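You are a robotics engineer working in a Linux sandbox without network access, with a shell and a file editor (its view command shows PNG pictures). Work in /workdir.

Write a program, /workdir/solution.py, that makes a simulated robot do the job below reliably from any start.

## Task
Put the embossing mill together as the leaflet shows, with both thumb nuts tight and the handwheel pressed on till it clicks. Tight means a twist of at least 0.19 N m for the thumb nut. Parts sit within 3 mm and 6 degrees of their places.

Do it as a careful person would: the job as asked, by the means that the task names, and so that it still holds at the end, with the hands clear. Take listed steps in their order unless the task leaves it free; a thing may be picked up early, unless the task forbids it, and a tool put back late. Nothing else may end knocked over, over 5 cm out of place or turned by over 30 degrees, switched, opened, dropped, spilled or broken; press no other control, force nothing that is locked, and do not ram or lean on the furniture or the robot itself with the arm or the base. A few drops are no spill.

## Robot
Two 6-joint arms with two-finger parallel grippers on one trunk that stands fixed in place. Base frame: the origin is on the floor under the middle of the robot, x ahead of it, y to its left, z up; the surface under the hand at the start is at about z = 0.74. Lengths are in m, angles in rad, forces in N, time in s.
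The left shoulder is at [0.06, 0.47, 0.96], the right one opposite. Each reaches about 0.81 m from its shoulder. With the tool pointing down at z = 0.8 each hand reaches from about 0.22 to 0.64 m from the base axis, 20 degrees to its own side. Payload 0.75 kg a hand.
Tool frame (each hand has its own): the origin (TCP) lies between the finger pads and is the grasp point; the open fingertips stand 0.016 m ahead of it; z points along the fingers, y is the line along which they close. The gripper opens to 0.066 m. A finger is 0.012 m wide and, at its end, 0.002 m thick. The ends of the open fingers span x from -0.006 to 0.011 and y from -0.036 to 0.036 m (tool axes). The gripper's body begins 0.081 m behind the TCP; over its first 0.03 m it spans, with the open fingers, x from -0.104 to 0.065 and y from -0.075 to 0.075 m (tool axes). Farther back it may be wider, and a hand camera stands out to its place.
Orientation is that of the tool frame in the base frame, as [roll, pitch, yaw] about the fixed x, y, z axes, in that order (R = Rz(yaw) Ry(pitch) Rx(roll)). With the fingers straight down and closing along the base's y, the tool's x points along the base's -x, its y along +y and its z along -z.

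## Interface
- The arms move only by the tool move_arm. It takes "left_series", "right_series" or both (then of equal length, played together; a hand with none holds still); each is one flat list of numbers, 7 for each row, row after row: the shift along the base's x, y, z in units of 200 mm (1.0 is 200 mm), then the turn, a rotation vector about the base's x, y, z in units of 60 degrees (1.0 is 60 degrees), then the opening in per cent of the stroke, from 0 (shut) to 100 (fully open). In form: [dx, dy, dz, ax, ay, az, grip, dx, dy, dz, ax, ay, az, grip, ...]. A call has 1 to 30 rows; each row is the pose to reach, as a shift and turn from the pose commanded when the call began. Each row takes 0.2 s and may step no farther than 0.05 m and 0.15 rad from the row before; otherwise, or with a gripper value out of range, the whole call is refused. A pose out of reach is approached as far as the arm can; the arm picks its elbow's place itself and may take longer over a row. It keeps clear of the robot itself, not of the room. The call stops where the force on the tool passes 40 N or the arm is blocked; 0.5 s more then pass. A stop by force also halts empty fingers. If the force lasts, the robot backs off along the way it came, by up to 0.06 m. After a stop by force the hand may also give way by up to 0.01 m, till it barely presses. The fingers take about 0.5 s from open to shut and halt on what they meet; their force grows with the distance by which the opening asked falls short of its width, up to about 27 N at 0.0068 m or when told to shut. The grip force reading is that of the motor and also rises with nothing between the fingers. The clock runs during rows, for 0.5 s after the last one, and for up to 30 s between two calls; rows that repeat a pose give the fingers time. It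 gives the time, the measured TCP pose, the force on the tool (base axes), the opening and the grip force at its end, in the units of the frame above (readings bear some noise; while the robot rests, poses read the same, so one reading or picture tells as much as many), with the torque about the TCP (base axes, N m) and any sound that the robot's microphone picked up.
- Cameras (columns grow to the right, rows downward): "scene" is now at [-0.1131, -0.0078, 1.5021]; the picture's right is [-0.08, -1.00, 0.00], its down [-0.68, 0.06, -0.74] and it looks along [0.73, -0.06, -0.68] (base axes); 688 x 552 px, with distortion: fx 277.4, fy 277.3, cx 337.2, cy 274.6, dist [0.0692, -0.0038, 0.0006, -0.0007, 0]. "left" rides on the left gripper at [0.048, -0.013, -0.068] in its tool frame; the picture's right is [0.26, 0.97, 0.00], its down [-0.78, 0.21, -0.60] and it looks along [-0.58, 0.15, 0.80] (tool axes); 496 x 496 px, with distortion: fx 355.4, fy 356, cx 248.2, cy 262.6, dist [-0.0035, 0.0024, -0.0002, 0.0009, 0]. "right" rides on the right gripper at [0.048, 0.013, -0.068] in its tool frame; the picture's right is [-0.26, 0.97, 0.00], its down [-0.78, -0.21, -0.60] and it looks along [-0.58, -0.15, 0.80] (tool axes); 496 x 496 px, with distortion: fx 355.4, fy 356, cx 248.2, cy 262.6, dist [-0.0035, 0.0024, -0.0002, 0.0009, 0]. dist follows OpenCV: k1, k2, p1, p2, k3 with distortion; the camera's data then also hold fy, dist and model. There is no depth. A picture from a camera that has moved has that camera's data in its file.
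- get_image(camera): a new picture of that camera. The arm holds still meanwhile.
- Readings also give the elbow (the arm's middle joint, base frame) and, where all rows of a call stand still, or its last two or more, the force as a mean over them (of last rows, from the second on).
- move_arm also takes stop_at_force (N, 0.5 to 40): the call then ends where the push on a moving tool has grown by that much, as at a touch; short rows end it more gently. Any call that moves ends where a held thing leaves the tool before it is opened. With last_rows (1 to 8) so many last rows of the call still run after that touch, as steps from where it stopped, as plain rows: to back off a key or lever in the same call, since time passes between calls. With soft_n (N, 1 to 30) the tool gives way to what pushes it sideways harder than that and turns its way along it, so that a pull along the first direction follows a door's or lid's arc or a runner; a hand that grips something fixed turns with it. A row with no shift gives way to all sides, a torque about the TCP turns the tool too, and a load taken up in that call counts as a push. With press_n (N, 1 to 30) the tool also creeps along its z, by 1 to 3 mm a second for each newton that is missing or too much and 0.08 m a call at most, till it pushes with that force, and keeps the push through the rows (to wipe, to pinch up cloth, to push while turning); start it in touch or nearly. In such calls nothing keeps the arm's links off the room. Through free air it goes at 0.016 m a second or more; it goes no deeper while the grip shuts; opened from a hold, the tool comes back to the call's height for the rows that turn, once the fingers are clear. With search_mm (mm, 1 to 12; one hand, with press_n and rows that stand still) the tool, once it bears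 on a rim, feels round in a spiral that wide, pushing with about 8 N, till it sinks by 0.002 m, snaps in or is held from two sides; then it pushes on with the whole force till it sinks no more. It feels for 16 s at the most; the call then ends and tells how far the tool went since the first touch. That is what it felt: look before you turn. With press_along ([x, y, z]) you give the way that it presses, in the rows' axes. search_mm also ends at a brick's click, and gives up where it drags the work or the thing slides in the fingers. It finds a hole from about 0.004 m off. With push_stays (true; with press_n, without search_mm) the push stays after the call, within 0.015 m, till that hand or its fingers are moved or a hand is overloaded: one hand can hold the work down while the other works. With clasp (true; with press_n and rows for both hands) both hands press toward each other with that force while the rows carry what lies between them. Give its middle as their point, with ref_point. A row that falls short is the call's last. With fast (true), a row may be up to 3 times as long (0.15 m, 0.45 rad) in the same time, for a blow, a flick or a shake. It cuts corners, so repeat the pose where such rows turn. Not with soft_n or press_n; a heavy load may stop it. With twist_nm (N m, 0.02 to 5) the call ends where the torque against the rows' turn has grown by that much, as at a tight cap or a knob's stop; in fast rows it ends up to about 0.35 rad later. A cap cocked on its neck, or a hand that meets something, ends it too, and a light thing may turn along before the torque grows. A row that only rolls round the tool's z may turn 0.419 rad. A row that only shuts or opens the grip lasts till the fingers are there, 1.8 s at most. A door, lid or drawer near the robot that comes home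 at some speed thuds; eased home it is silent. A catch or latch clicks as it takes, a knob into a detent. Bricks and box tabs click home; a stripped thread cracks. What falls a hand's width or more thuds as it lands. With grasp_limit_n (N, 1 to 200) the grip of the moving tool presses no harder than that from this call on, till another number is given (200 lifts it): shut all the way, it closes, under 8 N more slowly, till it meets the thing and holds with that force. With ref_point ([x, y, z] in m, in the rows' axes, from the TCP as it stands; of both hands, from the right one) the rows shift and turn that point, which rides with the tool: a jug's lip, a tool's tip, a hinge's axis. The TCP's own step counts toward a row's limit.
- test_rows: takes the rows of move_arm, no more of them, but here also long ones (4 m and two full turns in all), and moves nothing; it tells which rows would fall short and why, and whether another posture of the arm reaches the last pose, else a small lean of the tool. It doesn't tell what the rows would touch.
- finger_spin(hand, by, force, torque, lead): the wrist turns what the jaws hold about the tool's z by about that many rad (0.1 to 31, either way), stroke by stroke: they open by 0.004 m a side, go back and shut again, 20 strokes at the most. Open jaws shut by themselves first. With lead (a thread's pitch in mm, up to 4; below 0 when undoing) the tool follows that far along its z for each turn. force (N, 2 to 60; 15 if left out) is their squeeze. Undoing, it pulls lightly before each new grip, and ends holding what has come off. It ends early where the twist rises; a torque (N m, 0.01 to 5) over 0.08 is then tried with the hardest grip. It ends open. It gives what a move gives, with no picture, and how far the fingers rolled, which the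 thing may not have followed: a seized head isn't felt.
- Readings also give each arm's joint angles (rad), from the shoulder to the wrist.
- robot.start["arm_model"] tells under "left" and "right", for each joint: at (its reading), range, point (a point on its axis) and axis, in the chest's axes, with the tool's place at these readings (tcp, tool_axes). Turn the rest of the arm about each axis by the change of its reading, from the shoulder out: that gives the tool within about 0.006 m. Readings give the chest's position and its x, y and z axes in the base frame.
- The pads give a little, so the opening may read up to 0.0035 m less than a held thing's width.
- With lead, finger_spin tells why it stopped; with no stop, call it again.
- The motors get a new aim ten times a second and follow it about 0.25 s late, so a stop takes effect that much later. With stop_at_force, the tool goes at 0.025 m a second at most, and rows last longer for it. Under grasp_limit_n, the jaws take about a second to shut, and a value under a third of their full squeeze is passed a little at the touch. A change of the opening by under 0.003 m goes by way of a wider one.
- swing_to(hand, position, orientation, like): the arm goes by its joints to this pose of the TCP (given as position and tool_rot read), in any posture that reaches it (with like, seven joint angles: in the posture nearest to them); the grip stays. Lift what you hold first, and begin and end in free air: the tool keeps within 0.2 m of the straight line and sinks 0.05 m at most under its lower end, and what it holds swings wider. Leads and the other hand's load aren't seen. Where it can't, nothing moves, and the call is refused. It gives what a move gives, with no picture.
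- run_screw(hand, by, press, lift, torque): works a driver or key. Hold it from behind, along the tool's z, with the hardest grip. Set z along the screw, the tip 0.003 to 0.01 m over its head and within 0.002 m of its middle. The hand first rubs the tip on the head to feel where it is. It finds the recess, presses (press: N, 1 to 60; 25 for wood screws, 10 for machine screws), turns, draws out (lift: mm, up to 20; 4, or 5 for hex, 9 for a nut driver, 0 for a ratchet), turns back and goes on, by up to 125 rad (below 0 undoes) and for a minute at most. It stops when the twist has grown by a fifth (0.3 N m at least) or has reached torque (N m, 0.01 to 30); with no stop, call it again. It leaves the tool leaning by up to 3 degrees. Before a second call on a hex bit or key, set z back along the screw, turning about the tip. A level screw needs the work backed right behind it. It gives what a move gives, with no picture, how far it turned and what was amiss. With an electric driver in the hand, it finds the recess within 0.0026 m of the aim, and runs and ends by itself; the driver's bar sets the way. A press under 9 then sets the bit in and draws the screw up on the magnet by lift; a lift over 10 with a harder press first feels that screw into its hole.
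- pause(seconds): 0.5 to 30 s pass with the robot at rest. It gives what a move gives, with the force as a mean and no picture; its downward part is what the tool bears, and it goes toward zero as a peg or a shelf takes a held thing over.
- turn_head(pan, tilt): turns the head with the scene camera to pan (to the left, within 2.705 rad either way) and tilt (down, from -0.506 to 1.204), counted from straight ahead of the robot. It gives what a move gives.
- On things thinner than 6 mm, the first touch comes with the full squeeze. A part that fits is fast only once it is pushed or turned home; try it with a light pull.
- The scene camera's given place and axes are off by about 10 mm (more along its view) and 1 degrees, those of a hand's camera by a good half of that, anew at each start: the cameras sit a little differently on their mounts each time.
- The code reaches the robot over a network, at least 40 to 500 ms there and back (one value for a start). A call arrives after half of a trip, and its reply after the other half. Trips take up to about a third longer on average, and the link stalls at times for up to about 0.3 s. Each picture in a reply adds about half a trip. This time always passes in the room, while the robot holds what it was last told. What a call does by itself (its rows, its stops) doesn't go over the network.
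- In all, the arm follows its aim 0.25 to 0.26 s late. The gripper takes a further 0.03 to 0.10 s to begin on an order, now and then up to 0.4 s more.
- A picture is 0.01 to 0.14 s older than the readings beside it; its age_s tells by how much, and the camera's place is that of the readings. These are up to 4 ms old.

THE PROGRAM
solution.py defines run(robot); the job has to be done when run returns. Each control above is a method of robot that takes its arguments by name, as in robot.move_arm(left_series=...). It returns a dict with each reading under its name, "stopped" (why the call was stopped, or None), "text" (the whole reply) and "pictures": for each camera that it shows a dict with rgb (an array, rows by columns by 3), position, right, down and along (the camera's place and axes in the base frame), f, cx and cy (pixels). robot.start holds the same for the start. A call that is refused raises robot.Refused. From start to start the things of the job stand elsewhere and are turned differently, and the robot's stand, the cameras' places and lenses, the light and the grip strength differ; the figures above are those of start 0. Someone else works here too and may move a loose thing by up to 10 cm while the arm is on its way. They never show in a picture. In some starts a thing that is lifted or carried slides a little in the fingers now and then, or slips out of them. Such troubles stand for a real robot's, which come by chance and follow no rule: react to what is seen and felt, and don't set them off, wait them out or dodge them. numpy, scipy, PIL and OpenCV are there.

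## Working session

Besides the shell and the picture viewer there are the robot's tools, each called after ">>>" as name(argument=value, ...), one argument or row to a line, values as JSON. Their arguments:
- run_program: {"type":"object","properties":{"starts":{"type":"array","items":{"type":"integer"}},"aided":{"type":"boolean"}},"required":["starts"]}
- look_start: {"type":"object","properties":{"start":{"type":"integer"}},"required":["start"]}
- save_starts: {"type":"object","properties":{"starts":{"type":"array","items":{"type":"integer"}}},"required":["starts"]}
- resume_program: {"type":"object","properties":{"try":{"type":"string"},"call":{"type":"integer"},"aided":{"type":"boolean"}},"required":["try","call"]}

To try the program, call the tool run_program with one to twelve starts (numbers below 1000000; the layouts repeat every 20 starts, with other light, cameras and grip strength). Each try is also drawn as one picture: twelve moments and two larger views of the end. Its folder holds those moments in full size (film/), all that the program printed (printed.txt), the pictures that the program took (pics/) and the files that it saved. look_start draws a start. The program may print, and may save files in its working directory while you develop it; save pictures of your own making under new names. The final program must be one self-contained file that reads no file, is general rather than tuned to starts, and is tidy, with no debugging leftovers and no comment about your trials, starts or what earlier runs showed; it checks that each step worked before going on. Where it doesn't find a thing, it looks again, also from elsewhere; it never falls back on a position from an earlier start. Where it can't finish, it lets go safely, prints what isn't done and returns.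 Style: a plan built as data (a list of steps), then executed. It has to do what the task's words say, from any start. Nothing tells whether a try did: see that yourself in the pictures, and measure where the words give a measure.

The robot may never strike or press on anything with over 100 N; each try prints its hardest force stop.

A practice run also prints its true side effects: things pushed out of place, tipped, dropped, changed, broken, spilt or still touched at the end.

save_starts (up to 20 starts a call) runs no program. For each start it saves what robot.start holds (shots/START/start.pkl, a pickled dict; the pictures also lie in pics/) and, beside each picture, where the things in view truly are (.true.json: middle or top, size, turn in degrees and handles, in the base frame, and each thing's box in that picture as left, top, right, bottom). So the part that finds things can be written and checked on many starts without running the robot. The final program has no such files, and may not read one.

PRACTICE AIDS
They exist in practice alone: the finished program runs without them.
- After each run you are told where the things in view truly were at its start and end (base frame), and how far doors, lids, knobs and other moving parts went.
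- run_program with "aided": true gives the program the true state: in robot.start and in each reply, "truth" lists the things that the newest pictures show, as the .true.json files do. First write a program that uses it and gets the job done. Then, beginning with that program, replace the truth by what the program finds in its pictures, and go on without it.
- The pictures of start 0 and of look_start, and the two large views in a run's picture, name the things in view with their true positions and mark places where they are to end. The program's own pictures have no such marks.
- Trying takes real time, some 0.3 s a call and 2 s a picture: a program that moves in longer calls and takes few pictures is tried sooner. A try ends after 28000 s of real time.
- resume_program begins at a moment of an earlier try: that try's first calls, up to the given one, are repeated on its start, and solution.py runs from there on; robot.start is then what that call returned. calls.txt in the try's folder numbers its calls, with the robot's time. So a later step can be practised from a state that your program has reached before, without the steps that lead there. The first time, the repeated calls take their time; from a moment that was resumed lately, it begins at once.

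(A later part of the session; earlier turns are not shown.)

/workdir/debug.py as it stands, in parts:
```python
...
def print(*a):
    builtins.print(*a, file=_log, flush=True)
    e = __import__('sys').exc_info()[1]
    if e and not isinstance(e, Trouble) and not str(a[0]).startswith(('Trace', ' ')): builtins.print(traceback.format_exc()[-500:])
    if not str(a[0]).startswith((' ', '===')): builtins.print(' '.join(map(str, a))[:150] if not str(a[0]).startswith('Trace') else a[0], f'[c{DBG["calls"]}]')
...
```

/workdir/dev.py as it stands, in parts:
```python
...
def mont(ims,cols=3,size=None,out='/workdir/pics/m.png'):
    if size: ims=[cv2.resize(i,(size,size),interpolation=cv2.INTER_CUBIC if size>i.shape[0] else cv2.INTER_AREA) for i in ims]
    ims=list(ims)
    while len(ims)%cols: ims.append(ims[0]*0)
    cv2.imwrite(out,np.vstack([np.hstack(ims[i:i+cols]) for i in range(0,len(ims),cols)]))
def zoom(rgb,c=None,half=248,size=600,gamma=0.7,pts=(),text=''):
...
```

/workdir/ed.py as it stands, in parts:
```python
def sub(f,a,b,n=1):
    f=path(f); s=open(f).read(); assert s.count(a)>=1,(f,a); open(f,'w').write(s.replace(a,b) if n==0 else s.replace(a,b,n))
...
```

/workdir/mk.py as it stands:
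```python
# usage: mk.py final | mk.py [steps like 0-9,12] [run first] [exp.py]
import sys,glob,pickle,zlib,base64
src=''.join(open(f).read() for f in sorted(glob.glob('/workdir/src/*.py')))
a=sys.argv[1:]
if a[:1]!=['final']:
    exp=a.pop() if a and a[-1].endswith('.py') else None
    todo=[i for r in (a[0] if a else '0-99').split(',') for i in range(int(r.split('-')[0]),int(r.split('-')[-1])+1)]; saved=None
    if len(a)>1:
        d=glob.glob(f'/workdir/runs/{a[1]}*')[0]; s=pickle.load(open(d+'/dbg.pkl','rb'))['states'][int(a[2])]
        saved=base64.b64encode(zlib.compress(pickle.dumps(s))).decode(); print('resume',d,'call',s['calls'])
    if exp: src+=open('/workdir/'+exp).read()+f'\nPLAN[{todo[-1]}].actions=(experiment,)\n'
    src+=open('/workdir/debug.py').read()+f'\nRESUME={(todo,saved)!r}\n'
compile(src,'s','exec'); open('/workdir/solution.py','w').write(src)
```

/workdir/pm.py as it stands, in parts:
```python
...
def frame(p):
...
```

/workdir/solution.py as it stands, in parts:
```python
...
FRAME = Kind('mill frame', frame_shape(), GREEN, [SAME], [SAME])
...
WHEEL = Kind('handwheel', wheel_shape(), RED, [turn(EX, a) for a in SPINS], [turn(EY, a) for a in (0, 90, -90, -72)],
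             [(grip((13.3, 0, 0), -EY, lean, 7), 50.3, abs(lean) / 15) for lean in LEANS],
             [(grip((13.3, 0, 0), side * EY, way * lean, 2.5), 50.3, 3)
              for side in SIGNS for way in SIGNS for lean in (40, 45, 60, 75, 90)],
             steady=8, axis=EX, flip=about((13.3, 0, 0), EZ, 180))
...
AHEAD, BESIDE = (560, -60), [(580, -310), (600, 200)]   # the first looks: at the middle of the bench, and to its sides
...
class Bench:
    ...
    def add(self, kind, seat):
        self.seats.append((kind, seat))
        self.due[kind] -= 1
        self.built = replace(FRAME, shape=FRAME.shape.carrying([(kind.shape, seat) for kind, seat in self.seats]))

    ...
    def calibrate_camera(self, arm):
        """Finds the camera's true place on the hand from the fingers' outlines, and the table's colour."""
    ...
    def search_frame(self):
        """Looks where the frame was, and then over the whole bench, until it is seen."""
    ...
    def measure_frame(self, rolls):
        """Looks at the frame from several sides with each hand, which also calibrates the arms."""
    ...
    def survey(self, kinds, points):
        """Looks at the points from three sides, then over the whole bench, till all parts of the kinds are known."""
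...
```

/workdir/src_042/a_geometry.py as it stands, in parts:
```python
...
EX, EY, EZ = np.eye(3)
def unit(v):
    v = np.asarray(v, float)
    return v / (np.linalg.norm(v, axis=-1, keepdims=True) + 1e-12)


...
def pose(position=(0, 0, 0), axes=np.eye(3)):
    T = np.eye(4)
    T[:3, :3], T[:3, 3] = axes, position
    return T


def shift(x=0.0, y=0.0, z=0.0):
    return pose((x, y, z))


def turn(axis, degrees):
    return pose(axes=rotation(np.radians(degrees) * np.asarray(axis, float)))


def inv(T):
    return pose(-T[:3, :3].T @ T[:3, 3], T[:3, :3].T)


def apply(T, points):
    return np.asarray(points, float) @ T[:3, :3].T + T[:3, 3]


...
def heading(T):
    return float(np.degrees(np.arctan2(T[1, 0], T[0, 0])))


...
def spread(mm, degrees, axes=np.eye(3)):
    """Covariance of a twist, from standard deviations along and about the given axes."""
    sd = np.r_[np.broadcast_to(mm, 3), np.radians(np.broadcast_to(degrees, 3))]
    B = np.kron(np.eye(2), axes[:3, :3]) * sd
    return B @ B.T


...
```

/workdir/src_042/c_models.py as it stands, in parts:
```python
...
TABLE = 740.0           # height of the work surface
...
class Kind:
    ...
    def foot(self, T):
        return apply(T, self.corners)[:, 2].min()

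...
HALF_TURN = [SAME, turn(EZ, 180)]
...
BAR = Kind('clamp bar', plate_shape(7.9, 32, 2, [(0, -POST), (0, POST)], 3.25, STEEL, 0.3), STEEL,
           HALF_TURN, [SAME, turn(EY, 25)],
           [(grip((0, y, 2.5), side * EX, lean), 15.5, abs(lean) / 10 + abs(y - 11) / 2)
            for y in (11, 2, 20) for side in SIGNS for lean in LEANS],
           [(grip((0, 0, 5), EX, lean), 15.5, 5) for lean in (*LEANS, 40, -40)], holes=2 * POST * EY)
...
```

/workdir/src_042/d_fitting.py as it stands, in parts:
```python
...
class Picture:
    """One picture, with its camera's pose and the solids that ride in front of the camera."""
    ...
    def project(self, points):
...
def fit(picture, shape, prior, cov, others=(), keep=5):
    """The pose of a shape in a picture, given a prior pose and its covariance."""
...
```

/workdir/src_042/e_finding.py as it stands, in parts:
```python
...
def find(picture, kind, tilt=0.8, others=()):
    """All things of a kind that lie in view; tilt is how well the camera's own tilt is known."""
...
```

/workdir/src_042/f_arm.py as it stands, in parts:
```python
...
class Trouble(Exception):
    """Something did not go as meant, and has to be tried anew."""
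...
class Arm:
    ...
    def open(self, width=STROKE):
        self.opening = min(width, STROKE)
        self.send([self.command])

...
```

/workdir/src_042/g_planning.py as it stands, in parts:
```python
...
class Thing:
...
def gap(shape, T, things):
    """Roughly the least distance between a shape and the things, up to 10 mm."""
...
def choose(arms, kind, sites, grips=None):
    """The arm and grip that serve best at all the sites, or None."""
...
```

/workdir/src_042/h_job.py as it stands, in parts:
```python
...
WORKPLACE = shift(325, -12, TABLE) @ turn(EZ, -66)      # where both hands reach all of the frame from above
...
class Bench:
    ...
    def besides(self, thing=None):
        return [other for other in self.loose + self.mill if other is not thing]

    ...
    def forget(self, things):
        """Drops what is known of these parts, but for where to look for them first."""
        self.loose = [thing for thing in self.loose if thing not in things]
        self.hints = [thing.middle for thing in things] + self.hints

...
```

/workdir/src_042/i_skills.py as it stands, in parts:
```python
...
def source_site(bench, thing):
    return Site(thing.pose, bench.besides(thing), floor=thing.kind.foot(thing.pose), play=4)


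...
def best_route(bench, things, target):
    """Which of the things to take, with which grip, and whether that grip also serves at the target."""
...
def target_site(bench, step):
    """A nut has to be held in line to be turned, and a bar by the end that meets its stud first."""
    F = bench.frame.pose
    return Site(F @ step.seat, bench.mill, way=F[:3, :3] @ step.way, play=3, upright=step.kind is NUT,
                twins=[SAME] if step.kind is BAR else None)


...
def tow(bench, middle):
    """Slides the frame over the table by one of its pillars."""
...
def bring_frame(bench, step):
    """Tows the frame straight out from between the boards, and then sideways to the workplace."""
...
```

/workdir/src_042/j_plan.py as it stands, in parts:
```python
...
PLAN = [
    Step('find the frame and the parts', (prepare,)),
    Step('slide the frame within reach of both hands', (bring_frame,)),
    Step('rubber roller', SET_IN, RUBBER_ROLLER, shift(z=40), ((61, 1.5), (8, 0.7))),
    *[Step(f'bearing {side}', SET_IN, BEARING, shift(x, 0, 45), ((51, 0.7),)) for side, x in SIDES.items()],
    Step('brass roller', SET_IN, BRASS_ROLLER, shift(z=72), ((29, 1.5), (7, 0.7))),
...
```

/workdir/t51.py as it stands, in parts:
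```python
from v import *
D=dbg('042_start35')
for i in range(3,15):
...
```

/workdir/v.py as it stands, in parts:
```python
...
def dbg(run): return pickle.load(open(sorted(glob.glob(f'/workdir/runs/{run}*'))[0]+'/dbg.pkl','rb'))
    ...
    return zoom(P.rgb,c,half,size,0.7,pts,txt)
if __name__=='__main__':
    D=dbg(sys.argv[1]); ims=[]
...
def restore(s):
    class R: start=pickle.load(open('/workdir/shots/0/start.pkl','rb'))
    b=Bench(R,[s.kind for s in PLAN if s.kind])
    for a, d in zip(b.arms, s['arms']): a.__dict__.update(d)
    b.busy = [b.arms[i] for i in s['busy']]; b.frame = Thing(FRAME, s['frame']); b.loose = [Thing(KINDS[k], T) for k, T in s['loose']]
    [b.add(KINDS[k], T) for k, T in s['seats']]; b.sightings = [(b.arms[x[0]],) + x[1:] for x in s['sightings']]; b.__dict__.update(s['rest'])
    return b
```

```bash
cd /workdir && cat > t53.py <<'E'
# no-route drops: does a route appear once the frame has been slid away?
from v import *
from multiprocessing import Pool
D=dbg('042_start35')
def one(seed):
    rng=np.random.default_rng(seed); i=int(rng.integers(2,15)); step=PLAN[i]; k=step.kind
    b=restore(D['states'][i]); b.frame.pose=shift(325+rng.uniform(-10,10),-12+rng.uniform(-10,10),TABLE)@turn(EZ,rng.uniform(-85,-55))
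    for a in b.arms: a.offsets*=0; a.mishaps=[]
    b.loose.remove([t for t in b.loose if t.kind is k][0]); b.loose=[t for t in b.loose if t.kind is not k]
    while True:
        way=turn(EZ,rng.uniform(0,360))@k.rests[rng.integers(min(3,len(k.rests))) if k is not BAR else 0]
        p=apply(b.frame.pose@step.seat,k.middle)[:2]+rng.normal(0,60,2)
        if p[0]<205: continue
        loc=apply(inv(b.frame.pose),np.r_[p,TABLE]); on=abs(loc[0])<74 and abs(loc[1])<85
        T=shift(*p,0)@way@shift(*-k.middle); T=shift(z=TABLE+14.2*on-k.foot(T))@T
        if gap(k.shape,T,b.besides())>0: break
    t=Thing(k,T); b.loose.append(t); F=b.frame.pose; out=''
    away=(WORKPLACE[:3,3]-t.middle)*[1,1,0]; away[0]=max(away[0],0)
    for d in (0,40,70):
        S=shift(*d*unit(away)); b.frame.pose=S@F; t.pose=S@T if on else T
        r=best_route(b,[t],target_site(b,step))
        src=choose(b.arms,k,[replace(source_site(b,t),play=4 if d else 2)],[*k.grips,*k.turning])
        tg=choose(b.arms,k,[target_site(b,step)])
        out+=f' | {d}: route {int(r is not None)} src {int(src is not None)} tgt {int(tg is not None)}'
    return seed,i,k.name,on,apply(T,k.middle).round(),loc[:2].round(),way[2,:3].round(),out
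if __name__=='__main__':
    seeds=[77,94,142,14,42,48,97,117,148,74,38,113,51,144,62,95,64,68,131,135,145,150,16,76,103,129,70,75,140,78,91,100,104,153,50,20,146]
    with Pool(2) as p:
        for r in p.imap(one,seeds,1): print(*r,flush=True)
E
time OMP_NUM_THREADS=1 OPENBLAS_NUM_THREADS=1 python3 t53.py
```

```text
77 2 rubber roller False [214. -91. 756.] [  43. -127.] [0. 0. 1.]  | 0: route 0 src 0 tgt 1 | 40: route 0 src 0 tgt 1 | 70: route 0 src 0 tgt 1
94 2 rubber roller True [297.   7. 770.] [-19. -32.] [0. 0. 1.]  | 0: route 0 src 0 tgt 1 | 40: route 0 src 0 tgt 1 | 70: route 0 src 0 tgt 1
142 2 rubber roller True [364.  15. 770.] [ 6. 52.] [0. 0. 1.]  | 0: route 0 src 0 tgt 1 | 40: route 0 src 0 tgt 1 | 70: route 0 src 0 tgt 1
14 3 bronze bearing False [241. 198. 750.] [-219.   36.] [-1.  0.  0.]  | 0: route 0 src 0 tgt 1 | 40: route 0 src 0 tgt 1 | 70: route 0 src 0 tgt 1
42 3 bronze bearing False [222.  52. 750.] [-96. -67.] [-1.  0.  0.]  | 0: route 0 src 0 tgt 1 | 40: route 0 src 0 tgt 1 | 70: route 0 src 0 tgt 1
48 3 bronze bearing False [242.  89. 755.] [-128.  -33.] [0. 1. 0.]  | 0: route 0 src 0 tgt 1 | 40: route 1 src 1 tgt 1 | 70: route 1 src 1 tgt 1
97 3 bronze bearing True [237.   5. 764.] [-62. -62.] [-1.  0.  0.]  | 0: route 0 src 0 tgt 1 | 40: route 1 src 1 tgt 1 | 70: route 1 src 1 tgt 1
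117 3 bronze bearing False [272.  81. 750.] [-100.  -20.] [-1.  0.  0.]  | 0: route 0 src 0 tgt 1 | 40: route 1 src 1 tgt 1 | 70: route 1 src 1 tgt 1
148 3 bronze bearing False [229. -68. 755.] [  14. -113.] [0. 1. 0.]  | 0: route 0 src 0 tgt 1 | 40: route 0 src 0 tgt 1 | 70: route 0 src 0 tgt 1
74 4 bronze bearing False [441.   2. 750.] [ 40. 109.] [-1.  0.  0.]  | 0: route 0 src 0 tgt 1 | 40: route 1 src 1 tgt 1 | 70: route 1 src 1 tgt 1
38 5 brass roller True [255.  14. 770.] [-46. -51.] [0. 0. 1.]  | 0: route 0 src 0 tgt 1 | 40: route 0 src 0 tgt 1 | 70: route 0 src 0 tgt 1
113 5 brass roller True [224.  12. 770.] [-65. -74.] [0. 0. 1.]  | 0: route 0 src 0 tgt 1 | 40: route 1 src 1 tgt 1 | 70: route 1 src 1 tgt 1
51 6 pressure block True [244. -11. 764.] [-21. -74.] [-1.  0.  0.]  | 0: route 0 src 0 tgt 1 | 40: route 0 src 0 tgt 1 | 70: route 0 src 0 tgt 1
144 6 pressure block True [346.  -9. 769.] [-3. 30.] [0. 1. 0.]  | 0: route 0 src 0 tgt 1 | 40: route 0 src 0 tgt 1 | 70: route 0 src 0 tgt 1
62 7 pressure block False [ 219. -131.  755.] [  95. -137.] [0. 1. 0.]  | 0: route 0 src 0 tgt 1 | 40: route 0 src 0 tgt 1 | 70: route 0 src 0 tgt 1
95 7 pressure block True [284. -68. 769.] [ 35. -62.] [0. 1. 0.]  | 0: route 0 src 0 tgt 1 | 40: route 1 src 1 tgt 1 | 70: route 1 src 1 tgt 1
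64 8 clamp bar False [254.  79. 744.] [-114.  -44.] [0. 0. 1.]  | 0: route 0 src 0 tgt 1 | 40: route 1 src 1 tgt 1 | 70: route 1 src 1 tgt 1
68 8 clamp bar False [221.  92. 744.] [-137.  -61.] [0. 0. 1.]  | 0: route 0 src 0 tgt 1 | 40: route 0 src 0 tgt 1 | 70: route 0 src 0 tgt 1
131 8 clamp bar False [476. 121. 744.] [-106.  169.] [0. 0. 1.]  | 0: route 0 src 0 tgt 1 | 40: route 0 src 0 tgt 1 | 70: route 0 src 0 tgt 1
135 8 clamp bar True [232.   8. 758.] [-60. -66.] [0. 0. 1.]  | 0: route 0 src 0 tgt 1 | 40: route 1 src 1 tgt 1 | 70: route 1 src 1 tgt 1
145 8 clamp bar True [297.  65. 758.] [-72.  -9.] [0. 0. 1.]  | 0: route 0 src 0 tgt 1 | 40: route 0 src 0 tgt 1 | 70: route 0 src 0 tgt 1
150 8 clamp bar False [206.  80. 744.] [-116. -101.] [0. 0. 1.]  | 0: route 0 src 0 tgt 1 | 40: route 0 src 0 tgt 1 | 70: route 0 src 0 tgt 1
16 9 clamp bar True [283. -85. 758.] [ 51. -56.] [0. 0. 1.]  | 0: route 0 src 0 tgt 1 | 40: route 0 src 0 tgt 1 | 70: route 0 src 0 tgt 1
76 9 clamp bar True [266. -20. 758.] [-21. -67.] [0. 0. 1.]  | 0: route 0 src 0 tgt 1 | 40: route 0 src 0 tgt 1 | 70: route 0 src 0 tgt 1
103 9 clamp bar True [221. -14. 758.] [-54. -82.] [0. 0. 1.]  | 0: route 0 src 0 tgt 1 | 40: route 1 src 1 tgt 1 | 70: route 1 src 1 tgt 1
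129 9 clamp bar True [393.  34. 758.] [ 6. 82.] [0. 0. 1.]  | 0: route 0 src 1 tgt 1 | 40: route 1 src 1 tgt 1 | 70: route 1 src 1 tgt 1
70 10 thumb nut False [229.  70. 752.] [-127.  -35.] [-1.  0.  0.]  | 0: route 0 src 0 tgt 1 | 40: route 0 src 0 tgt 1 | 70: route 0 src 0 tgt 1
75 10 thumb nut True [283.  -3. 766.] [-20. -29.] [-1.  0.  0.]  | 0: route 0 src 0 tgt 1 | 40: route 0 src 0 tgt 1 | 70: route 0 src 0 tgt 1
140 10 thumb nut True [364.  -1. 762.] [ 0. 37.] [-0.  0. -1.]  | 0: route 0 src 0 tgt 1 | 40: route 0 src 0 tgt 1 | 70: route 0 src 0 tgt 1
78 11 thumb nut True [396.  20. 766.] [ 4. 70.] [-1.  0.  0.]  | 0: route 0 src 1 tgt 1 | 40: route 0 src 1 tgt 1 | 70: route 1 src 1 tgt 1
91 11 thumb nut False [420.  57. 748.] [-40.  99.] [-0.  0. -1.]  | 0: route 0 src 1 tgt 1 | 40: route 0 src 1 tgt 1 | 70: route 1 src 1 tgt 1
100 11 thumb nut False [421.  66. 748.] [-72. 103.] [0. 0. 1.]  | 0: route 0 src 1 tgt 1 | 40: route 1 src 1 tgt 1 | 70: route 1 src 1 tgt 1
104 11 thumb nut True [362.  62. 762.] [-74.  45.] [-0.  0. -1.]  | 0: route 0 src 1 tgt 1 | 40: route 0 src 1 tgt 1 | 70: route 0 src 1 tgt 1
153 11 thumb nut True [308. -48. 762.] [ 16. -30.] [-0.  0. -1.]  | 0: route 0 src 0 tgt 1 | 40: route 0 src 0 tgt 1 | 70: route 0 src 0 tgt 1
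50 12 feed table False [211. -76. 744.] [ -14. -136.] [0. 0. 1.]  | 0: route 0 src 0 tgt 1 | 40: route 0 src 0 tgt 1 | 70: route 0 src 0 tgt 1
20 13 feed table False [205. -88. 744.] [  22. -135.] [0. 0. 1.]  | 0: route 0 src 0 tgt 1 | 40: route 0 src 0 tgt 1 | 70: route 0 src 0 tgt 1
146 13 feed table False [207. -91. 744.] [  45. -132.] [0. 0. 1.]  | 0: route 0 src 0 tgt 1 | 40: route 0 src 0 tgt 1 | 70: route 0 src 0 tgt 1
real	2m51.817s
user	5m29.957s
sys	0m0.629s
```

```bash
cd /workdir && cat > t54.py <<'E'
from v import *
D=dbg('042_start35'); b=restore(D['states'][13])
def P(n):
    d=json.load(open(f'runs/044_start61/pics/{n}_right.json')); d['rgb']=cv2.imread(f'runs/044_start61/pics/{n}_right.png')[:,:,::-1].copy()
    cam=pose(np.array(d['position'])*1000,np.array([d['right'],d['down'],d['along']]).T)
    U,_,V=np.linalg.svd(cam[:3,:3]); cam[:3,:3]=U@V
    return d,cam
ims=[]; F0=shift(322,-14,TABLE)@turn(EZ,-70)
for n in (1028,1030,1032,1035,1038,1040):
    d,cam=P(n); p=Picture(d,cam,[],np.array([245.,245,240]))
    fs=find(p,b.built,4)
    if not fs: print(n,'none'); continue
    f=fs[0]; F=max((f.pose@t for t in HALF_TURN),key=lambda U:U[0,1]); f=fit(p,b.built.shape,F,spread(2,1)); F=f.pose; print(n,f.score,F[:3,3],heading(F))
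    p=Picture(d,F0@inv(F)@cam,[],np.array([245.,245,240])); print(p.eye)
    ys=np.linspace(-400,300,140)
    pts=[(p.project(np.array([(x,y,z) for y in ys])),c) for x,z,c in ((202,818,(0,0,255)),(190,740,(0,255,0)),(190,800,(255,255,0)))]
    ims.append(zoom(p.rgb,None,248,600,0.45,pts,str(n)))
mont(ims,3)
E
python3 t54.py; grep -n "true\|frame" runs/044_start61/printed.txt | head
```

```text
1028 none
1030 0.6312862787969483 [319.06 -48.   733.81] -70.1076642347798
[ 232.87 -105.21 1006.81]
1032 none
1035 none
1038 0.5724879892860992 [320.84 -51.11 731.63] -70.19764015302817
[ 266.72 -149.91 1045.62]
1040 none
```

View /workdir/pics/m.png

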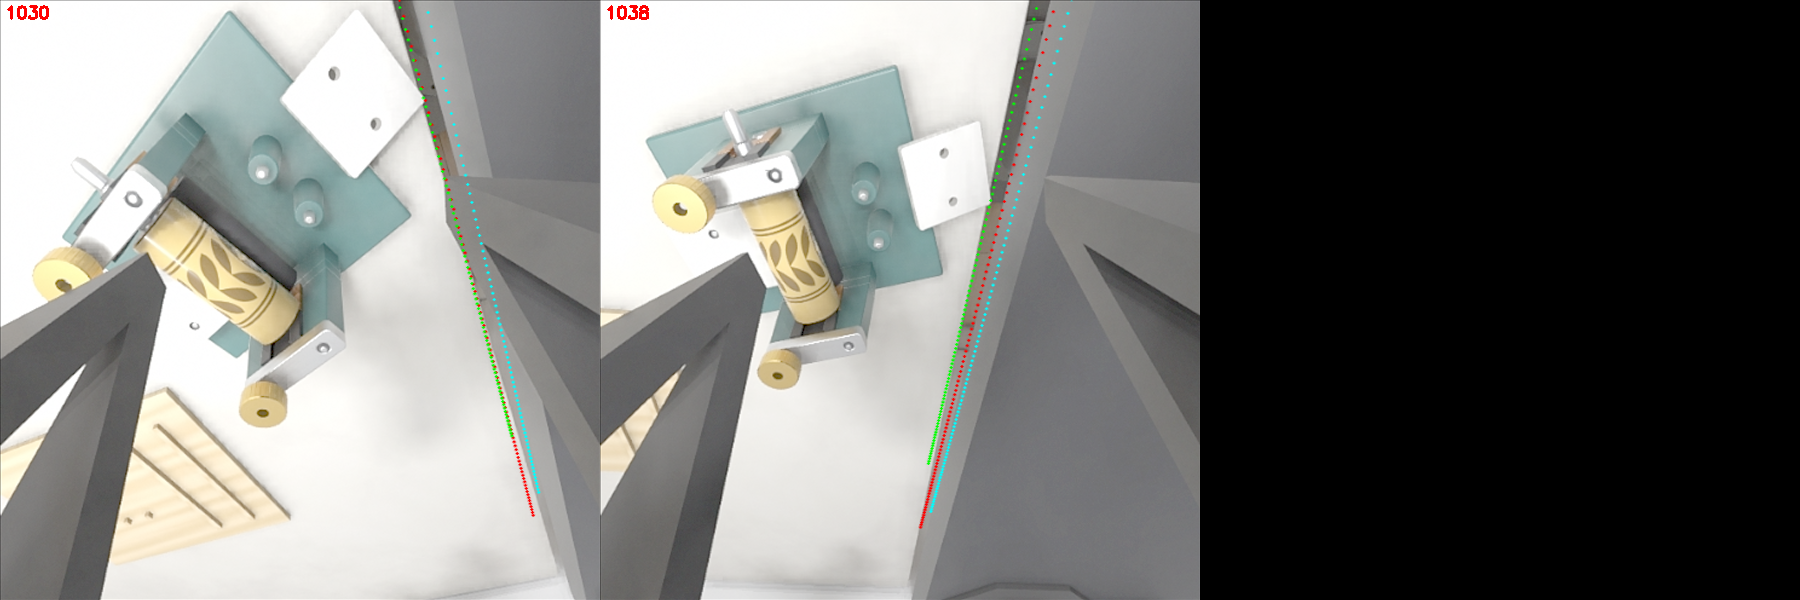

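```bash
cd /workdir && cat ed.py && python3 - <<'E'
from ed import sub
sub('i','''            bench.forget(things)
            bring_frame(bench, step)
            raise Trouble(f'no grip''','''            make_room(bench, step, things)
            raise Trouble(f'no grip''')
sub('i','''        raise Trouble('the mill frame is out of reach')''','''        raise Trouble('no grip gets hold of the mill frame')''')
sub('i','''    raise Trouble('the mill frame does not come to the workplace')
''','''    raise Trouble('the mill frame does not come to the workplace')


def make_room(bench, step, things):
    """Slides the frame off a part that lies close by it, though not toward the robot; or else to the workplace."""
    away = min(((WORKPLACE[:3, 3] - thing.middle) * [1, 1, 0] for thing in things), key=np.linalg.norm)
    aside = WORKPLACE[:3, 3] + 55 * unit((max(away[0], 0), away[1], 0))
    try:
        if np.linalg.norm(away) > 170:
            bring_frame(bench, step)
        elif np.linalg.norm(aside - bench.frame.pose[:3, 3]) > 25:
            tow(bench, aside)
    finally:
        bench.forget(things)
''')
E
cat > t55.py <<'E'
from v import *
from multiprocessing import Pool
D=dbg('042_start35')
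def one(a):
    ang,yaw=a; out=f'{ang} {yaw}:'
    for i in (9,10,11,12,13,14):
        b=restore(D['states'][i]); b.frame.pose=shift(325+55*np.cos(np.radians(ang)),-12+55*np.sin(np.radians(ang)),TABLE)@turn(EZ,yaw); step=PLAN[i]
        for a in b.arms: a.offsets*=0; a.mishaps=[]
        r=best_route(b,[t for t in b.loose if t.kind is step.kind],target_site(b,step))
        out+=f' {i}:'+('FAIL' if r is None else r[1].arm.side[0]+('D' if r[2] else 's'))
    return out
if __name__=='__main__':
    with Pool(2) as p:
        for r in p.imap(one,[(a,y) for a in (-90,-45,0,25,50,90) for y in (-55,-85)],1): print(r,flush=True)
E
time OMP_NUM_THREADS=1 OPENBLAS_NUM_THREADS=1 python3 t55.py
```

```text
def sub(f,a,b,n=1):
    f=path(f); s=open(f).read(); assert s.count(a)>=1,(f,a); open(f,'w').write(s.replace(a,b) if n==0 else s.replace(a,b,n))
def between(f,a,b,new):
    f=path(f); s=open(f).read(); i=s.index(a); j=s.index(b,i) if b else len(s); open(f,'w').write(s[:i]+new+s[j:])
def path(f):
    import glob
    return glob.glob(f'/workdir/src/{f}_*.py')[0] if len(f)==1 else '/workdir/'+f
-90 -55: 9:rD 10:rs 11:rs 12:lD 13:ls 14:rD
-90 -85: 9:rD 10:rs 11:rs 12:ls 13:lD 14:rD
-45 -55: 9:rD 10:rs 11:rs 12:FAIL 13:ls 14:rD
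-45 -85: 9:rD 10:rs 11:rs 12:ls 13:lD 14:rD
0 -55: 9:rD 10:rs 11:rs 12:lD 13:lD 14:rD
0 -85: 9:rD 10:rs 11:rs 12:FAIL 13:lD 14:rD
25 -55: 9:rD 10:rs 11:rs 12:lD 13:lD 14:rD
25 -85: 9:rD 10:rs 11:rs 12:FAIL 13:lD 14:rD
50 -55: 9:rD 10:FAIL 11:rs 12:lD 13:lD 14:rD
50 -85: 9:rD 10:FAIL 11:rs 12:lD 13:lD 14:rD
90 -55: 9:rD 10:FAIL 11:rs 12:lD 13:lD 14:rD
90 -85: 9:rD 10:rs 11:rs 12:lD 13:lD 14:rD
real	2m44.811s
user	5m21.332s
sys	0m0.557s
```

```bash
cd /workdir && grep -n swing_to runs/044_start61/calls.txt | tail -12; sed -n 950,985p runs/044_start61/calls.txt; head -3 runs/044_start61/calls.txt
```

```text
2:2 1.9 s swing_to
10:10 10.8 s swing_to
294:294 509.7 s swing_to
640:640 1022.4 s swing_to
964:964 1493.0 s swing_to
1000:1000 1592.2 s swing_to
1027:1027 1669.4 s swing_to
1054:1054 1748.9 s swing_to
1081:1081 1832.5 s swing_to
1108:1108 1920.0 s swing_to
1135:1135 2009.9 s swing_to
1162:1162 2104.3 s swing_to
950 1469.0 s get_image
951 1470.3 s move_arm
952 1471.6 s move_arm
953 1473.0 s move_arm
954 1474.1 s move_arm
955 1475.2 s move_arm
956 1476.8 s move_arm
957 1478.4 s move_arm
958 1480.5 s move_arm
959 1480.6 s get_image
960 1486.7 s move_arm
961 1489.8 s move_arm
962 1490.9 s move_arm
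963 1492.1 s move_arm
964 1493.0 s swing_to
965 1494.5 s move_arm
966 1500.0 s move_arm
967 1501.8 s move_arm
968 1505.5 s move_arm
969 1505.7 s get_image
970 1508.8 s move_arm
971 1509.0 s get_image
972 1513.5 s move_arm
973 1513.7 s get_image
974 1519.3 s move_arm
975 1522.9 s move_arm
976 1523.1 s get_image
977 1530.0 s move_arm
978 1532.1 s move_arm
979 1532.2 s get_image
980 1535.7 s move_arm
981 1535.9 s get_image
982 1538.0 s move_arm
983 1538.2 s get_image
984 1543.8 s move_arm
985 1549.2 s move_arm
1 1.0 s move_arm
2 1.9 s swing_to
3 4.8 s move_arm
```

```bash
cd /workdir && python3 mk.py 0,13-14 && cat >> solution.py <<'E'
def preload(bench, step):
    for s in PLAN[2:13]: bench.add(s.kind, s.seat)
    bench.due = +bench.due
    for arm in bench.arms: bench.calibrate_camera(arm)
    bench.frame = Thing(FRAME, WORKPLACE); bench.search_frame(); bench.measure_frame((0, 75, -75))
    bench.survey([WHEEL], BESIDE); bench.hints = [np.array([270., -30])]
PLAN[0].actions = (preload,)
E
```

```text
(no output)
```

>>> resume_program(
  try="044_start61",
  call=965,
)

```text
start 61: the program ran to its end; ended at 2066 s after 218 calls; force stops 0; side effects: none; picture: runs/045_start61/film.png
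truly, at the start (base frame, m): mill frame middle [0.552, -0.04, 0.797], turned -93.0 degrees; rubber roller middle [0.672, 0.2, 0.764], turned -180.0 degrees; brass roller middle [0.602, 0.19, 0.764], turned -180.0 degrees; bronze bearing middle [0.495, -0.225, 0.762], turned -90.0 degrees; pressure block middle [0.495, -0.34, 0.76], turned -90.0 degrees; clamp bar middle [0.58, -0.23, 0.758], turned -90.0 degrees; feed table middle [0.505, 0.255, 0.758], turned -90.0 degrees; bronze bearing middle [0.495, -0.282, 0.762], turned -90.0 degrees; pressure block middle [0.495, -0.397, 0.76], turned -90.0 degrees; clamp bar middle [0.58, -0.285, 0.758], turned -90.0 degrees; feed table middle [0.505, 0.145, 0.758], turned -90.0 degrees; thumb nut middle [0.665, -0.232, 0.755], turned 90.0 degrees; thumb nut middle [0.665, -0.294, 0.755], turned 90.0 degrees; handwheel middle [0.619, -0.381, 0.774], turned 0.0 degrees; roller board middle [0.58, 0.2, 0.747], turned -90.0 degrees; bearing board middle [0.58, -0.31, 0.749], turned -90.0 degrees
truly, at the end (base frame, m): mill frame middle [0.311, -0.027, 0.797], turned -71.0 degrees; rubber roller middle [0.312, -0.027, 0.78], turned 19.0 degrees; brass roller middle [0.314, -0.036, 0.812], turned -161.0 degrees; pressure block middle [0.294, 0.026, 0.824], turned 109.0 degrees; clamp bar middle [0.329, -0.078, 0.84], turned 109.0 degrees; feed table middle [0.215, -0.061, 0.753], turned 109.0 degrees; bronze bearing middle [0.294, 0.026, 0.799], turned 109.0 degrees; pressure block middle [0.329, -0.078, 0.824], turned 109.0 degrees; clamp bar middle [0.294, 0.025, 0.84], turned 109.0 degrees; feed table middle [0.359, -0.011, 0.791], turned 109.0 degrees; thumb nut middle [0.35, -0.072, 0.852], turned -150.0 degrees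; thumb nut middle [0.314, 0.032, 0.852], turned -57.0 degrees; handwheel middle [0.617, -0.382, 0.774], turned 0.0 degrees; bearing board middle [0.578, -0.31, 0.749], turned -90.0 degrees; roller board middle [0.577, 0.201, 0.747], turned -90.0 degrees
feed table by the dowels: the mill frame is not where it was [c79]
feed table by the dowels: the mill frame is not where it was [c98]
feed table by the dowels: the mill frame is not where it was [c118]
feed table by the dowels: the mill frame is not where it was [c138]
feed table by the dowels: the mill frame is not where it was [c157]
feed table by the dowels: the mill frame is not where it was [c176]
feed table by the dowels: the mill frame is not where it was [c195]
feed table by the dowels: the mill frame is not where it was [c214]
Not done: feed table by the dowels; handwheel [c218]
END 218 calls, 71 pictures, 1744 s real, 164 s cpu [c218]
```

```bash
cd /workdir && grep -n "" runs/045_start61/log.txt | sed -n '/=== step 13/,/not where/p' | cut -c1-190 | tail -50
```

```text
83:=== step 13 feed table by the dowels: call 68, t 1655.2, 1367 s real, 28 s cpu
84:      mv r c69 err [ 1.15  1.39 -0.07  0.1  -0.15 -0.4 ] F [3.0, 5.3, 0.4] w 66.2
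85:  P24 right call 70 tool [247.32 -93.64 976.26] w 66.2
86:      mv r c71 err [ 0.55 -1.48 -1.71  0.11  0.05  0.35] F [0.6, 1.4, 2.1] w 66.2
87:  P25 right call 72 tool [246.6  -94.64 916.38] w 66.2
88:      mv r c73 err [ 0.31 -1.49 -2.01  0.02 -0.03  0.14] F [-0.4, -2.6, -0.1] w 66.2
89:  P26 right call 74 tool [246.36 -94.65 916.07] w 66.2
90:      mv r c75 err [-0.03 -1.   -0.73 -0.35  0.27 -0.29] F [-1.5, -3.9, -0.8] w 66.2
91:  P27 right call 76 tool [246.02 -94.16 917.35] w 66.2
92:   fit_all 0.74
93:   examine feed table True at [208.53 -56.77 748.08] up [ 0.01 -0.3   0.95]
94:   loose 8 calls [('feed table', 209, -57, 748, 110)]
95:      mv r c78 err [-1.69  1.11 -0.19 -0.27  0.21  0.12] F [0.0, 0.4, 1.1] w 66.2
96:  P28 right call 79 tool [281.7   -4.9  872.42] w 66.2
97:    fit mill frame 0.15 e-43 d[-1.69  4.94  3.39  0.39  0.08 -0.21] sd[0.38 0.45 0.9  0.34 0.41 0.42]
98:    fit mill frame 0.09 e-56 d[ 1.27  4.07  0.32  0.08 -0.02 -2.84] sd[0.4  0.7  1.16 0.37 0.43 0.7 ]
99:    fit mill frame 0.11 e-49 d[ 0.34  1.01  0.29 -0.07 -0.06  0.36] sd[0.43 0.39 1.03 0.43 0.38 0.41]
100:feed table by the dowels: the mill frame is not where it was
```

```bash
cd /workdir && python3 v.py 045_start61 28 28n && grep -n "P[0-9]* \|fit mill" runs/045_start61/log.txt | sed -n 28,90p | cut -c1-150
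```

```text
68:    fit mill frame 0.42 e43 d[28.66 16.76  9.94 -1.68 -0.73  0.  ] sd[0.36 0.32 0.82 0.53 0.48 0.3 ]
70:  P21 left call 63 tool [260.47  13.01 989.16] w 65.6
71:    fit mill frame 0.35 e25 d[25.73  5.14  4.31  0.47 -2.82 -0.32] sd[0.28 0.29 1.17 0.49 0.47 0.17]
72:    fit mill frame 0.43 e59 d[25.75  5.92  4.2  -3.65  0.68 -0.07] sd[0.45 0.25 0.85 0.3  0.68 0.22]
73:    fit mill frame 0.57 e120 d[-0.03 -0.    0.06 -0.06  0.05  0.02] sd[0.21 0.17 0.51 0.15 0.15 0.13]
76:  P22 left call 65 tool [333.24  66.3  998.66] w 65.6
77:    fit mill frame 0.66 e148 d[-14.93  -1.7   10.46  -1.17   2.06   0.08] sd[0.18 0.16 0.44 0.28 0.27 0.14]
81:  P23 right call 68 tool [ 512.74 -301.67  972.67] w 66.2
85:  P24 right call 70 tool [247.32 -93.64 976.26] w 66.2
87:  P25 right call 72 tool [246.6  -94.64 916.38] w 66.2
89:  P26 right call 74 tool [246.36 -94.65 916.07] w 66.2
91:  P27 right call 76 tool [246.02 -94.16 917.35] w 66.2
96:  P28 right call 79 tool [281.7   -4.9  872.42] w 66.2
97:    fit mill frame 0.15 e-43 d[-1.69  4.94  3.39  0.39  0.08 -0.21] sd[0.38 0.45 0.9  0.34 0.41 0.42]
98:    fit mill frame 0.09 e-56 d[ 1.27  4.07  0.32  0.08 -0.02 -2.84] sd[0.4  0.7  1.16 0.37 0.43 0.7 ]
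99:    fit mill frame 0.11 e-49 d[ 0.34  1.01  0.29 -0.07 -0.06  0.36] sd[0.43 0.39 1.03 0.43 0.38 0.41]
104:  P29 left call 85 tool [ 285.26   67.63 1048.4 ] w 65.6
105:    fit mill frame 0.54 e98 d[-1.76 -6.58  2.52 -0.77  0.25 -0.27] sd[0.28 0.25 0.72 0.34 0.4  0.18]
109:  P30 right call 89 tool [ 243.35 -120.46  976.57] w 66.2
111:  P31 right call 91 tool [246.59 -75.71 915.72] w 66.2
113:  P32 right call 93 tool [246.97 -74.91 915.68] w 66.2
115:  P33 right call 95 tool [247.9  -75.25 916.16] w 66.2
120:  P34 right call 98 tool [278.21  -6.5  871.83] w 66.2
121:    fit mill frame 0.10 e-56 d[ 2.36 -3.45 -0.59 -0.21 -0.09  0.55] sd[0.35 0.4  0.85 0.32 0.39 0.43]
122:    fit mill frame 0.11 e-49 d[ 4.55 -3.57 -0.65 -0.02 -0.06 -2.26] sd[0.4  0.42 0.91 0.35 0.45 0.48]
123:    fit mill frame 0.15 e-50 d[ -0.58   5.8    1.4   -0.04  -0.21 -16.2 ] sd[0.3  0.26 0.56 0.28 0.27 0.24]
128:  P35 left call 104 tool [ 279.53   68.34 1042.39] w 65.6
129:    fit mill frame 0.54 e96 d[-0.1  -2.5   1.86 -0.43  0.16  0.1 ] sd[0.28 0.24 0.69 0.33 0.39 0.17]
133:  P36 right call 108 tool [ 253.64 -102.79  976.61] w 66.2
135:  P37 right call 110 tool [248.07 -76.96 920.37] w 66.2
137:  P38 right call 112 tool [246.22 -76.17 918.88] w 66.2
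139:  P39 right call 114 tool [245.46 -77.19 917.65] w 66.2
144:  P40 right call 118 tool [273.51  -4.81 870.54] w 66.2
145:    fit mill frame 0.10 e-60 d[ 2.25  0.7   0.24  0.04 -0.09  0.31] sd[0.42 0.27 0.94 0.39 0.38 0.33]
146:    fit mill frame 0.12 e-51 d[ 5.82  1.81  1.42 -0.09 -0.18 -2.93] sd[0.39 0.32 0.65 0.31 0.38 0.36]
147:    fit mill frame 0.09 e-61 d[-0.   -0.17  0.37 -0.06 -0.03 -0.92] sd[0.44 0.33 1.13 0.42 0.42 0.65]
152:  P41 left call 124 tool [ 280.24   70.58 1047.47] w 65.6
153:    fit mill frame 0.53 e96 d[-1.05 -1.45  0.98 -0.23  0.12 -0.03] sd[0.29 0.24 0.71 0.33 0.41 0.17]
157:  P42 right call 128 tool [ 250.6  -103.89  975.65] w 66.2
159:  P43 right call 130 tool [247.4  -74.82 921.98] w 66.2
161:  P44 right call 132 tool [245.57 -75.26 918.77] w 66.2
163:  P45 right call 134 tool [244.43 -77.83 917.73] w 66.2
168:  P46 right call 138 tool [271.56  -6.43 870.58] w 66.2
169:    fit mill frame 0.11 e-54 d[ 0.6   1.45  0.17  0.04 -0.1  -0.38] sd[0.42 0.3  0.99 0.34 0.41 0.54]
170:    fit mill frame 0.12 e-51 d[ 3.76  1.86  0.85 -0.05 -0.11 -4.74] sd[0.45 0.31 0.94 0.42 0.44 0.41]
171:    fit mill frame 0.11 e-56 d[ 0.26  1.27 -0.4   0.06  0.05  1.25] sd[0.4  0.3  1.01 0.37 0.41 0.51]
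176:  P47 left call 144 tool [ 276.67   70.94 1044.26] w 65.6
177:    fit mill frame 0.53 e97 d[-1.47  0.35  2.5   0.14 -0.05  0.6 ] sd[0.32 0.23 0.68 0.3  0.4  0.21]
181:  P48 right call 148 tool [ 248.56 -101.89  976.3 ] w 66.2
183:  P49 right call 150 tool [247.14 -76.26 919.94] w 66.2
185:  P50 right call 152 tool [245.19 -77.55 918.08] w 66.2
187:  P51 right call 154 tool [245.08 -77.68 917.98] w 66.2
192:  P52 right call 157 tool [272.98  -5.58 874.47] w 66.2
193:    fit mill frame 0.11 e-53 d[-2.75 -0.12 -0.56  0.01  0.15  0.2 ] sd[0.47 0.34 1.07 0.37 0.44 0.39]
194:    fit mill frame 0.13 e-49 d[ 4.93  3.18  0.08 -0.08 -0.1  -4.83] sd[0.49 0.3  0.68 0.37 0.45 0.41]
195:    fit mill frame 0.11 e-60 d[  1.17   4.51   0.15   0.02  -0.04 -15.39] sd[0.31 0.42 0.92 0.34 0.33 0.31]
200:  P53 left call 163 tool [ 272.59   67.9  1045.3 ] w 65.6
201:    fit mill frame 0.54 e98 d[ 0.89  0.41  2.32  0.13 -0.27  0.21] sd[0.31 0.23 0.67 0.29 0.39 0.21]
205:  P54 right call 167 tool [ 249.98 -103.36  975.4 ] w 66.2
207:  P55 right call 169 tool [247.28 -75.61 920.61] w 66.2
209:  P56 right call 171 tool [245.95 -77.19 917.93] w 66.2
211:  P57 right call 173 tool [245.88 -77.44 918.88] w 66.2
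216:  P58 right call 176 tool [273.45  -7.22 872.79] w 66.2
```

View /workdir/pics/m.png

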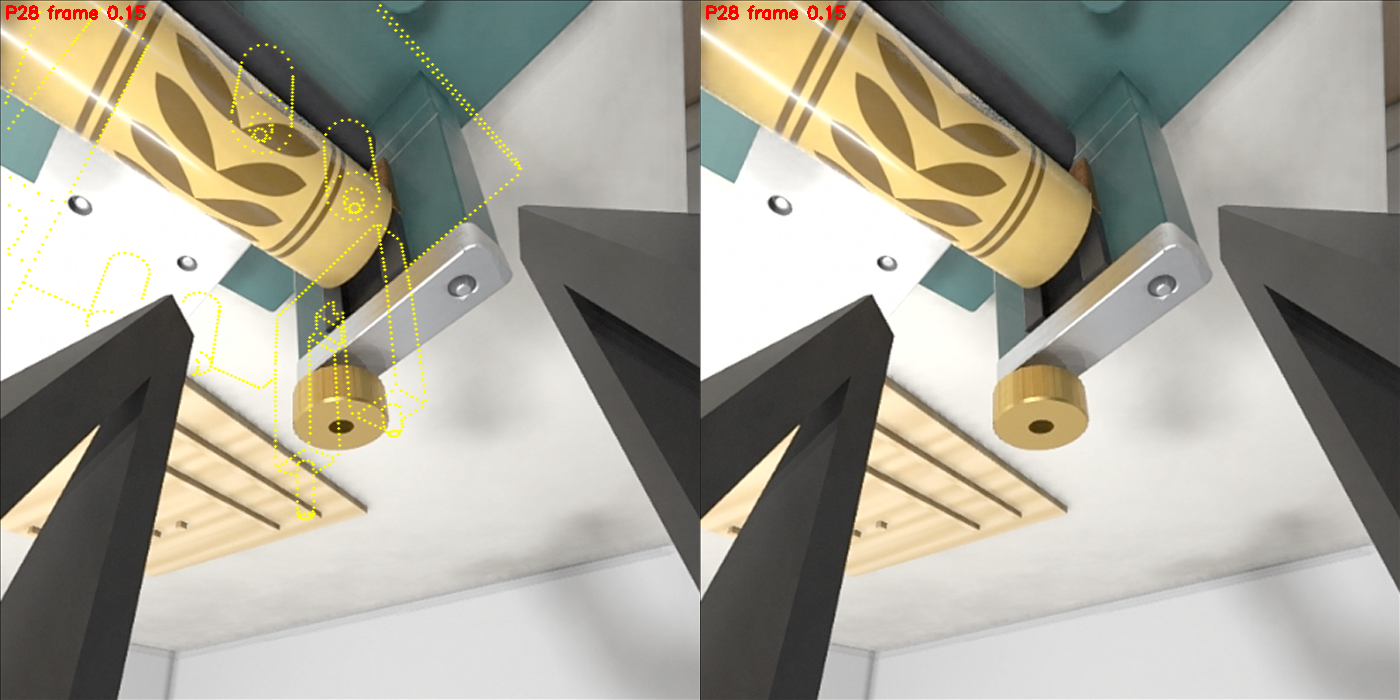

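```bash
cd /workdir && sed -n 1,83p runs/045_start61/log.txt | grep -v "mv \|fit fingers" | cut -c1-190
```

```text
=== step 0 find the frame and the parts: call 0, t 1494.5, 1227 s real, 2 s cpu
  P0 right call 5 tool [ 289.7  -330.39  973.11] w 66.0
  P1 right call 7 tool [ 289.89 -331.01  972.4 ] w 41.9
   mount [-2.89 -0.12 -4.3   0.03 -0.3  -0.07] [224.51 221.29 213.01]
  P2 left call 14 tool [290.29 328.4  975.59] w 65.9
  P3 left call 16 tool [290.08 328.6  975.53] w 41.6
   mount [-9.27  6.13  5.22 -0.2  -0.12 -0.29] [206.03 196.91 187.09]
  P4 right call 19 tool [ 256.71  -61.38 1027.78] w 66.2
  P5 left call 22 tool [ 274.01   42.37 1046.09] w 65.6
  P6 right call 25 tool [ 247.78 -154.62 1029.81] w 66.2
  P7 left call 28 tool [ 251.     23.08 1026.91] w 65.6
  P8 left call 30 tool [ 245.1   129.31 1052.2 ] w 65.6
  P9 right call 33 tool [ 255.6    10.4  1026.88] w 66.2
  P10 right call 35 tool [ 391.39 -118.1  1030.18] w 66.2
  P11 left call 38 tool [ 360.11   30.36 1002.79] w 65.6
  P12 left call 40 tool [ 405.02  115.1  1048.29] w 65.6
  P13 right call 43 tool [348.32 -28.69 986.31] w 66.2
  P14 right call 45 tool [ 244.03 -320.4  1036.99] w 66.2
    fit mill frame 0.59 e138 d[ 0.01  0.01  0.   -0.   -0.   -0.  ] sd[0.3  0.53 0.67 0.12 0.15 0.15]
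   offsets [  0.     1.72  18.84  54.14 -79.8    0.65] [-0. -0. -0. -0. -0.  0.] [317.21 -13.2  -70.73]
  P15 right call 47 tool [252.42 -80.35 971.05] w 66.2
    fit mill frame 0.58 e99 d[-6.56 -1.85 -5.75  0.35  0.62 -0.11] sd[0.32 0.24 0.52 0.24 0.22 0.15]
   offsets [ -0.09 -19.86  31.9   46.98 -71.39  -4.85] [-0. -0. -0. -0. -0. -0.] [311.58 -19.67 -70.41]
  P16 right call 49 tool [332.94 -76.36 982.64] w 66.2
    fit mill frame 0.63 e123 d[ 2.34  1.22 -0.32  0.43 -0.63  0.05] sd[0.18 0.17 0.43 0.26 0.27 0.14]
   offsets [ -0.37 -21.38  33.02  48.33 -66.94  -3.93] [ 0. -0.  0. -0. -0.  0.] [310.81 -20.86 -70.47]
  P17 right call 52 tool [254.74   4.31 984.98] w 66.2
    fit mill frame 0.59 e90 d[-2.05  2.87 -0.13  0.84  0.57  0.02] sd[0.25 0.22 0.6  0.25 0.31 0.17]
   offsets [ -1.36 -19.92  31.68  43.73 -65.1   -1.34] [ 0.  0. -0.  0. -0. -0.] [312.27 -21.9  -70.63]
  P18 left call 55 tool [257.88  50.89 983.29] w 65.6
  P19 left call 57 tool [248.38 -15.62 994.2 ] w 65.6
    fit mill frame 0.52 e37 d[ 0.04  0.02 -0.02  0.01 -0.    0.  ] sd[0.5  0.29 0.63 0.18 0.17 0.23]
   offsets [-43.01 -21.71  34.15  43.48 -65.46  -1.92] [165.89 -37.83  44.31 -72.75 -68.96 243.91] [330.36 -33.42 -72.99]
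  P20 left call 60 tool [341.59  45.32 992.69] w 65.6
    fit mill frame 0.32 e9 d[28.3  16.13  0.77  1.64 -3.39 -0.04] sd[0.32 0.28 0.83 0.52 0.48 0.27]
    fit mill frame 0.42 e43 d[28.66 16.76  9.94 -1.68 -0.73  0.  ] sd[0.36 0.32 0.82 0.53 0.48 0.3 ]
  P21 left call 63 tool [260.47  13.01 989.16] w 65.6
    fit mill frame 0.35 e25 d[25.73  5.14  4.31  0.47 -2.82 -0.32] sd[0.28 0.29 1.17 0.49 0.47 0.17]
    fit mill frame 0.43 e59 d[25.75  5.92  4.2  -3.65  0.68 -0.07] sd[0.45 0.25 0.85 0.3  0.68 0.22]
    fit mill frame 0.57 e120 d[-0.03 -0.    0.06 -0.06  0.05  0.02] sd[0.21 0.17 0.51 0.15 0.15 0.13]
   offsets [  8.07 -21.67  34.09  43.58 -65.24  -2.4 ] [105.16 -76.92 102.68   4.7  -24.29 124.27] [350.77  11.87 -70.74]
  P22 left call 65 tool [333.24  66.3  998.66] w 65.6
    fit mill frame 0.66 e148 d[-14.93  -1.7   10.46  -1.17   2.06   0.08] sd[0.18 0.16 0.44 0.28 0.27 0.14]
   offsets [ 16.9  -22.38  35.06  43.51 -65.24  -3.14] [ 87.01 -89.15 130.03  33.4  -39.5   92.92] [341.22  16.14 -69.94]
  P23 right call 68 tool [ 512.74 -301.67  972.67] w 66.2
   loose 3 calls [('handwheel', 620, -362, 775, -88)]
=== step 13 feed table by the dowels: call 68, t 1655.2, 1367 s real, 28 s cpu
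```

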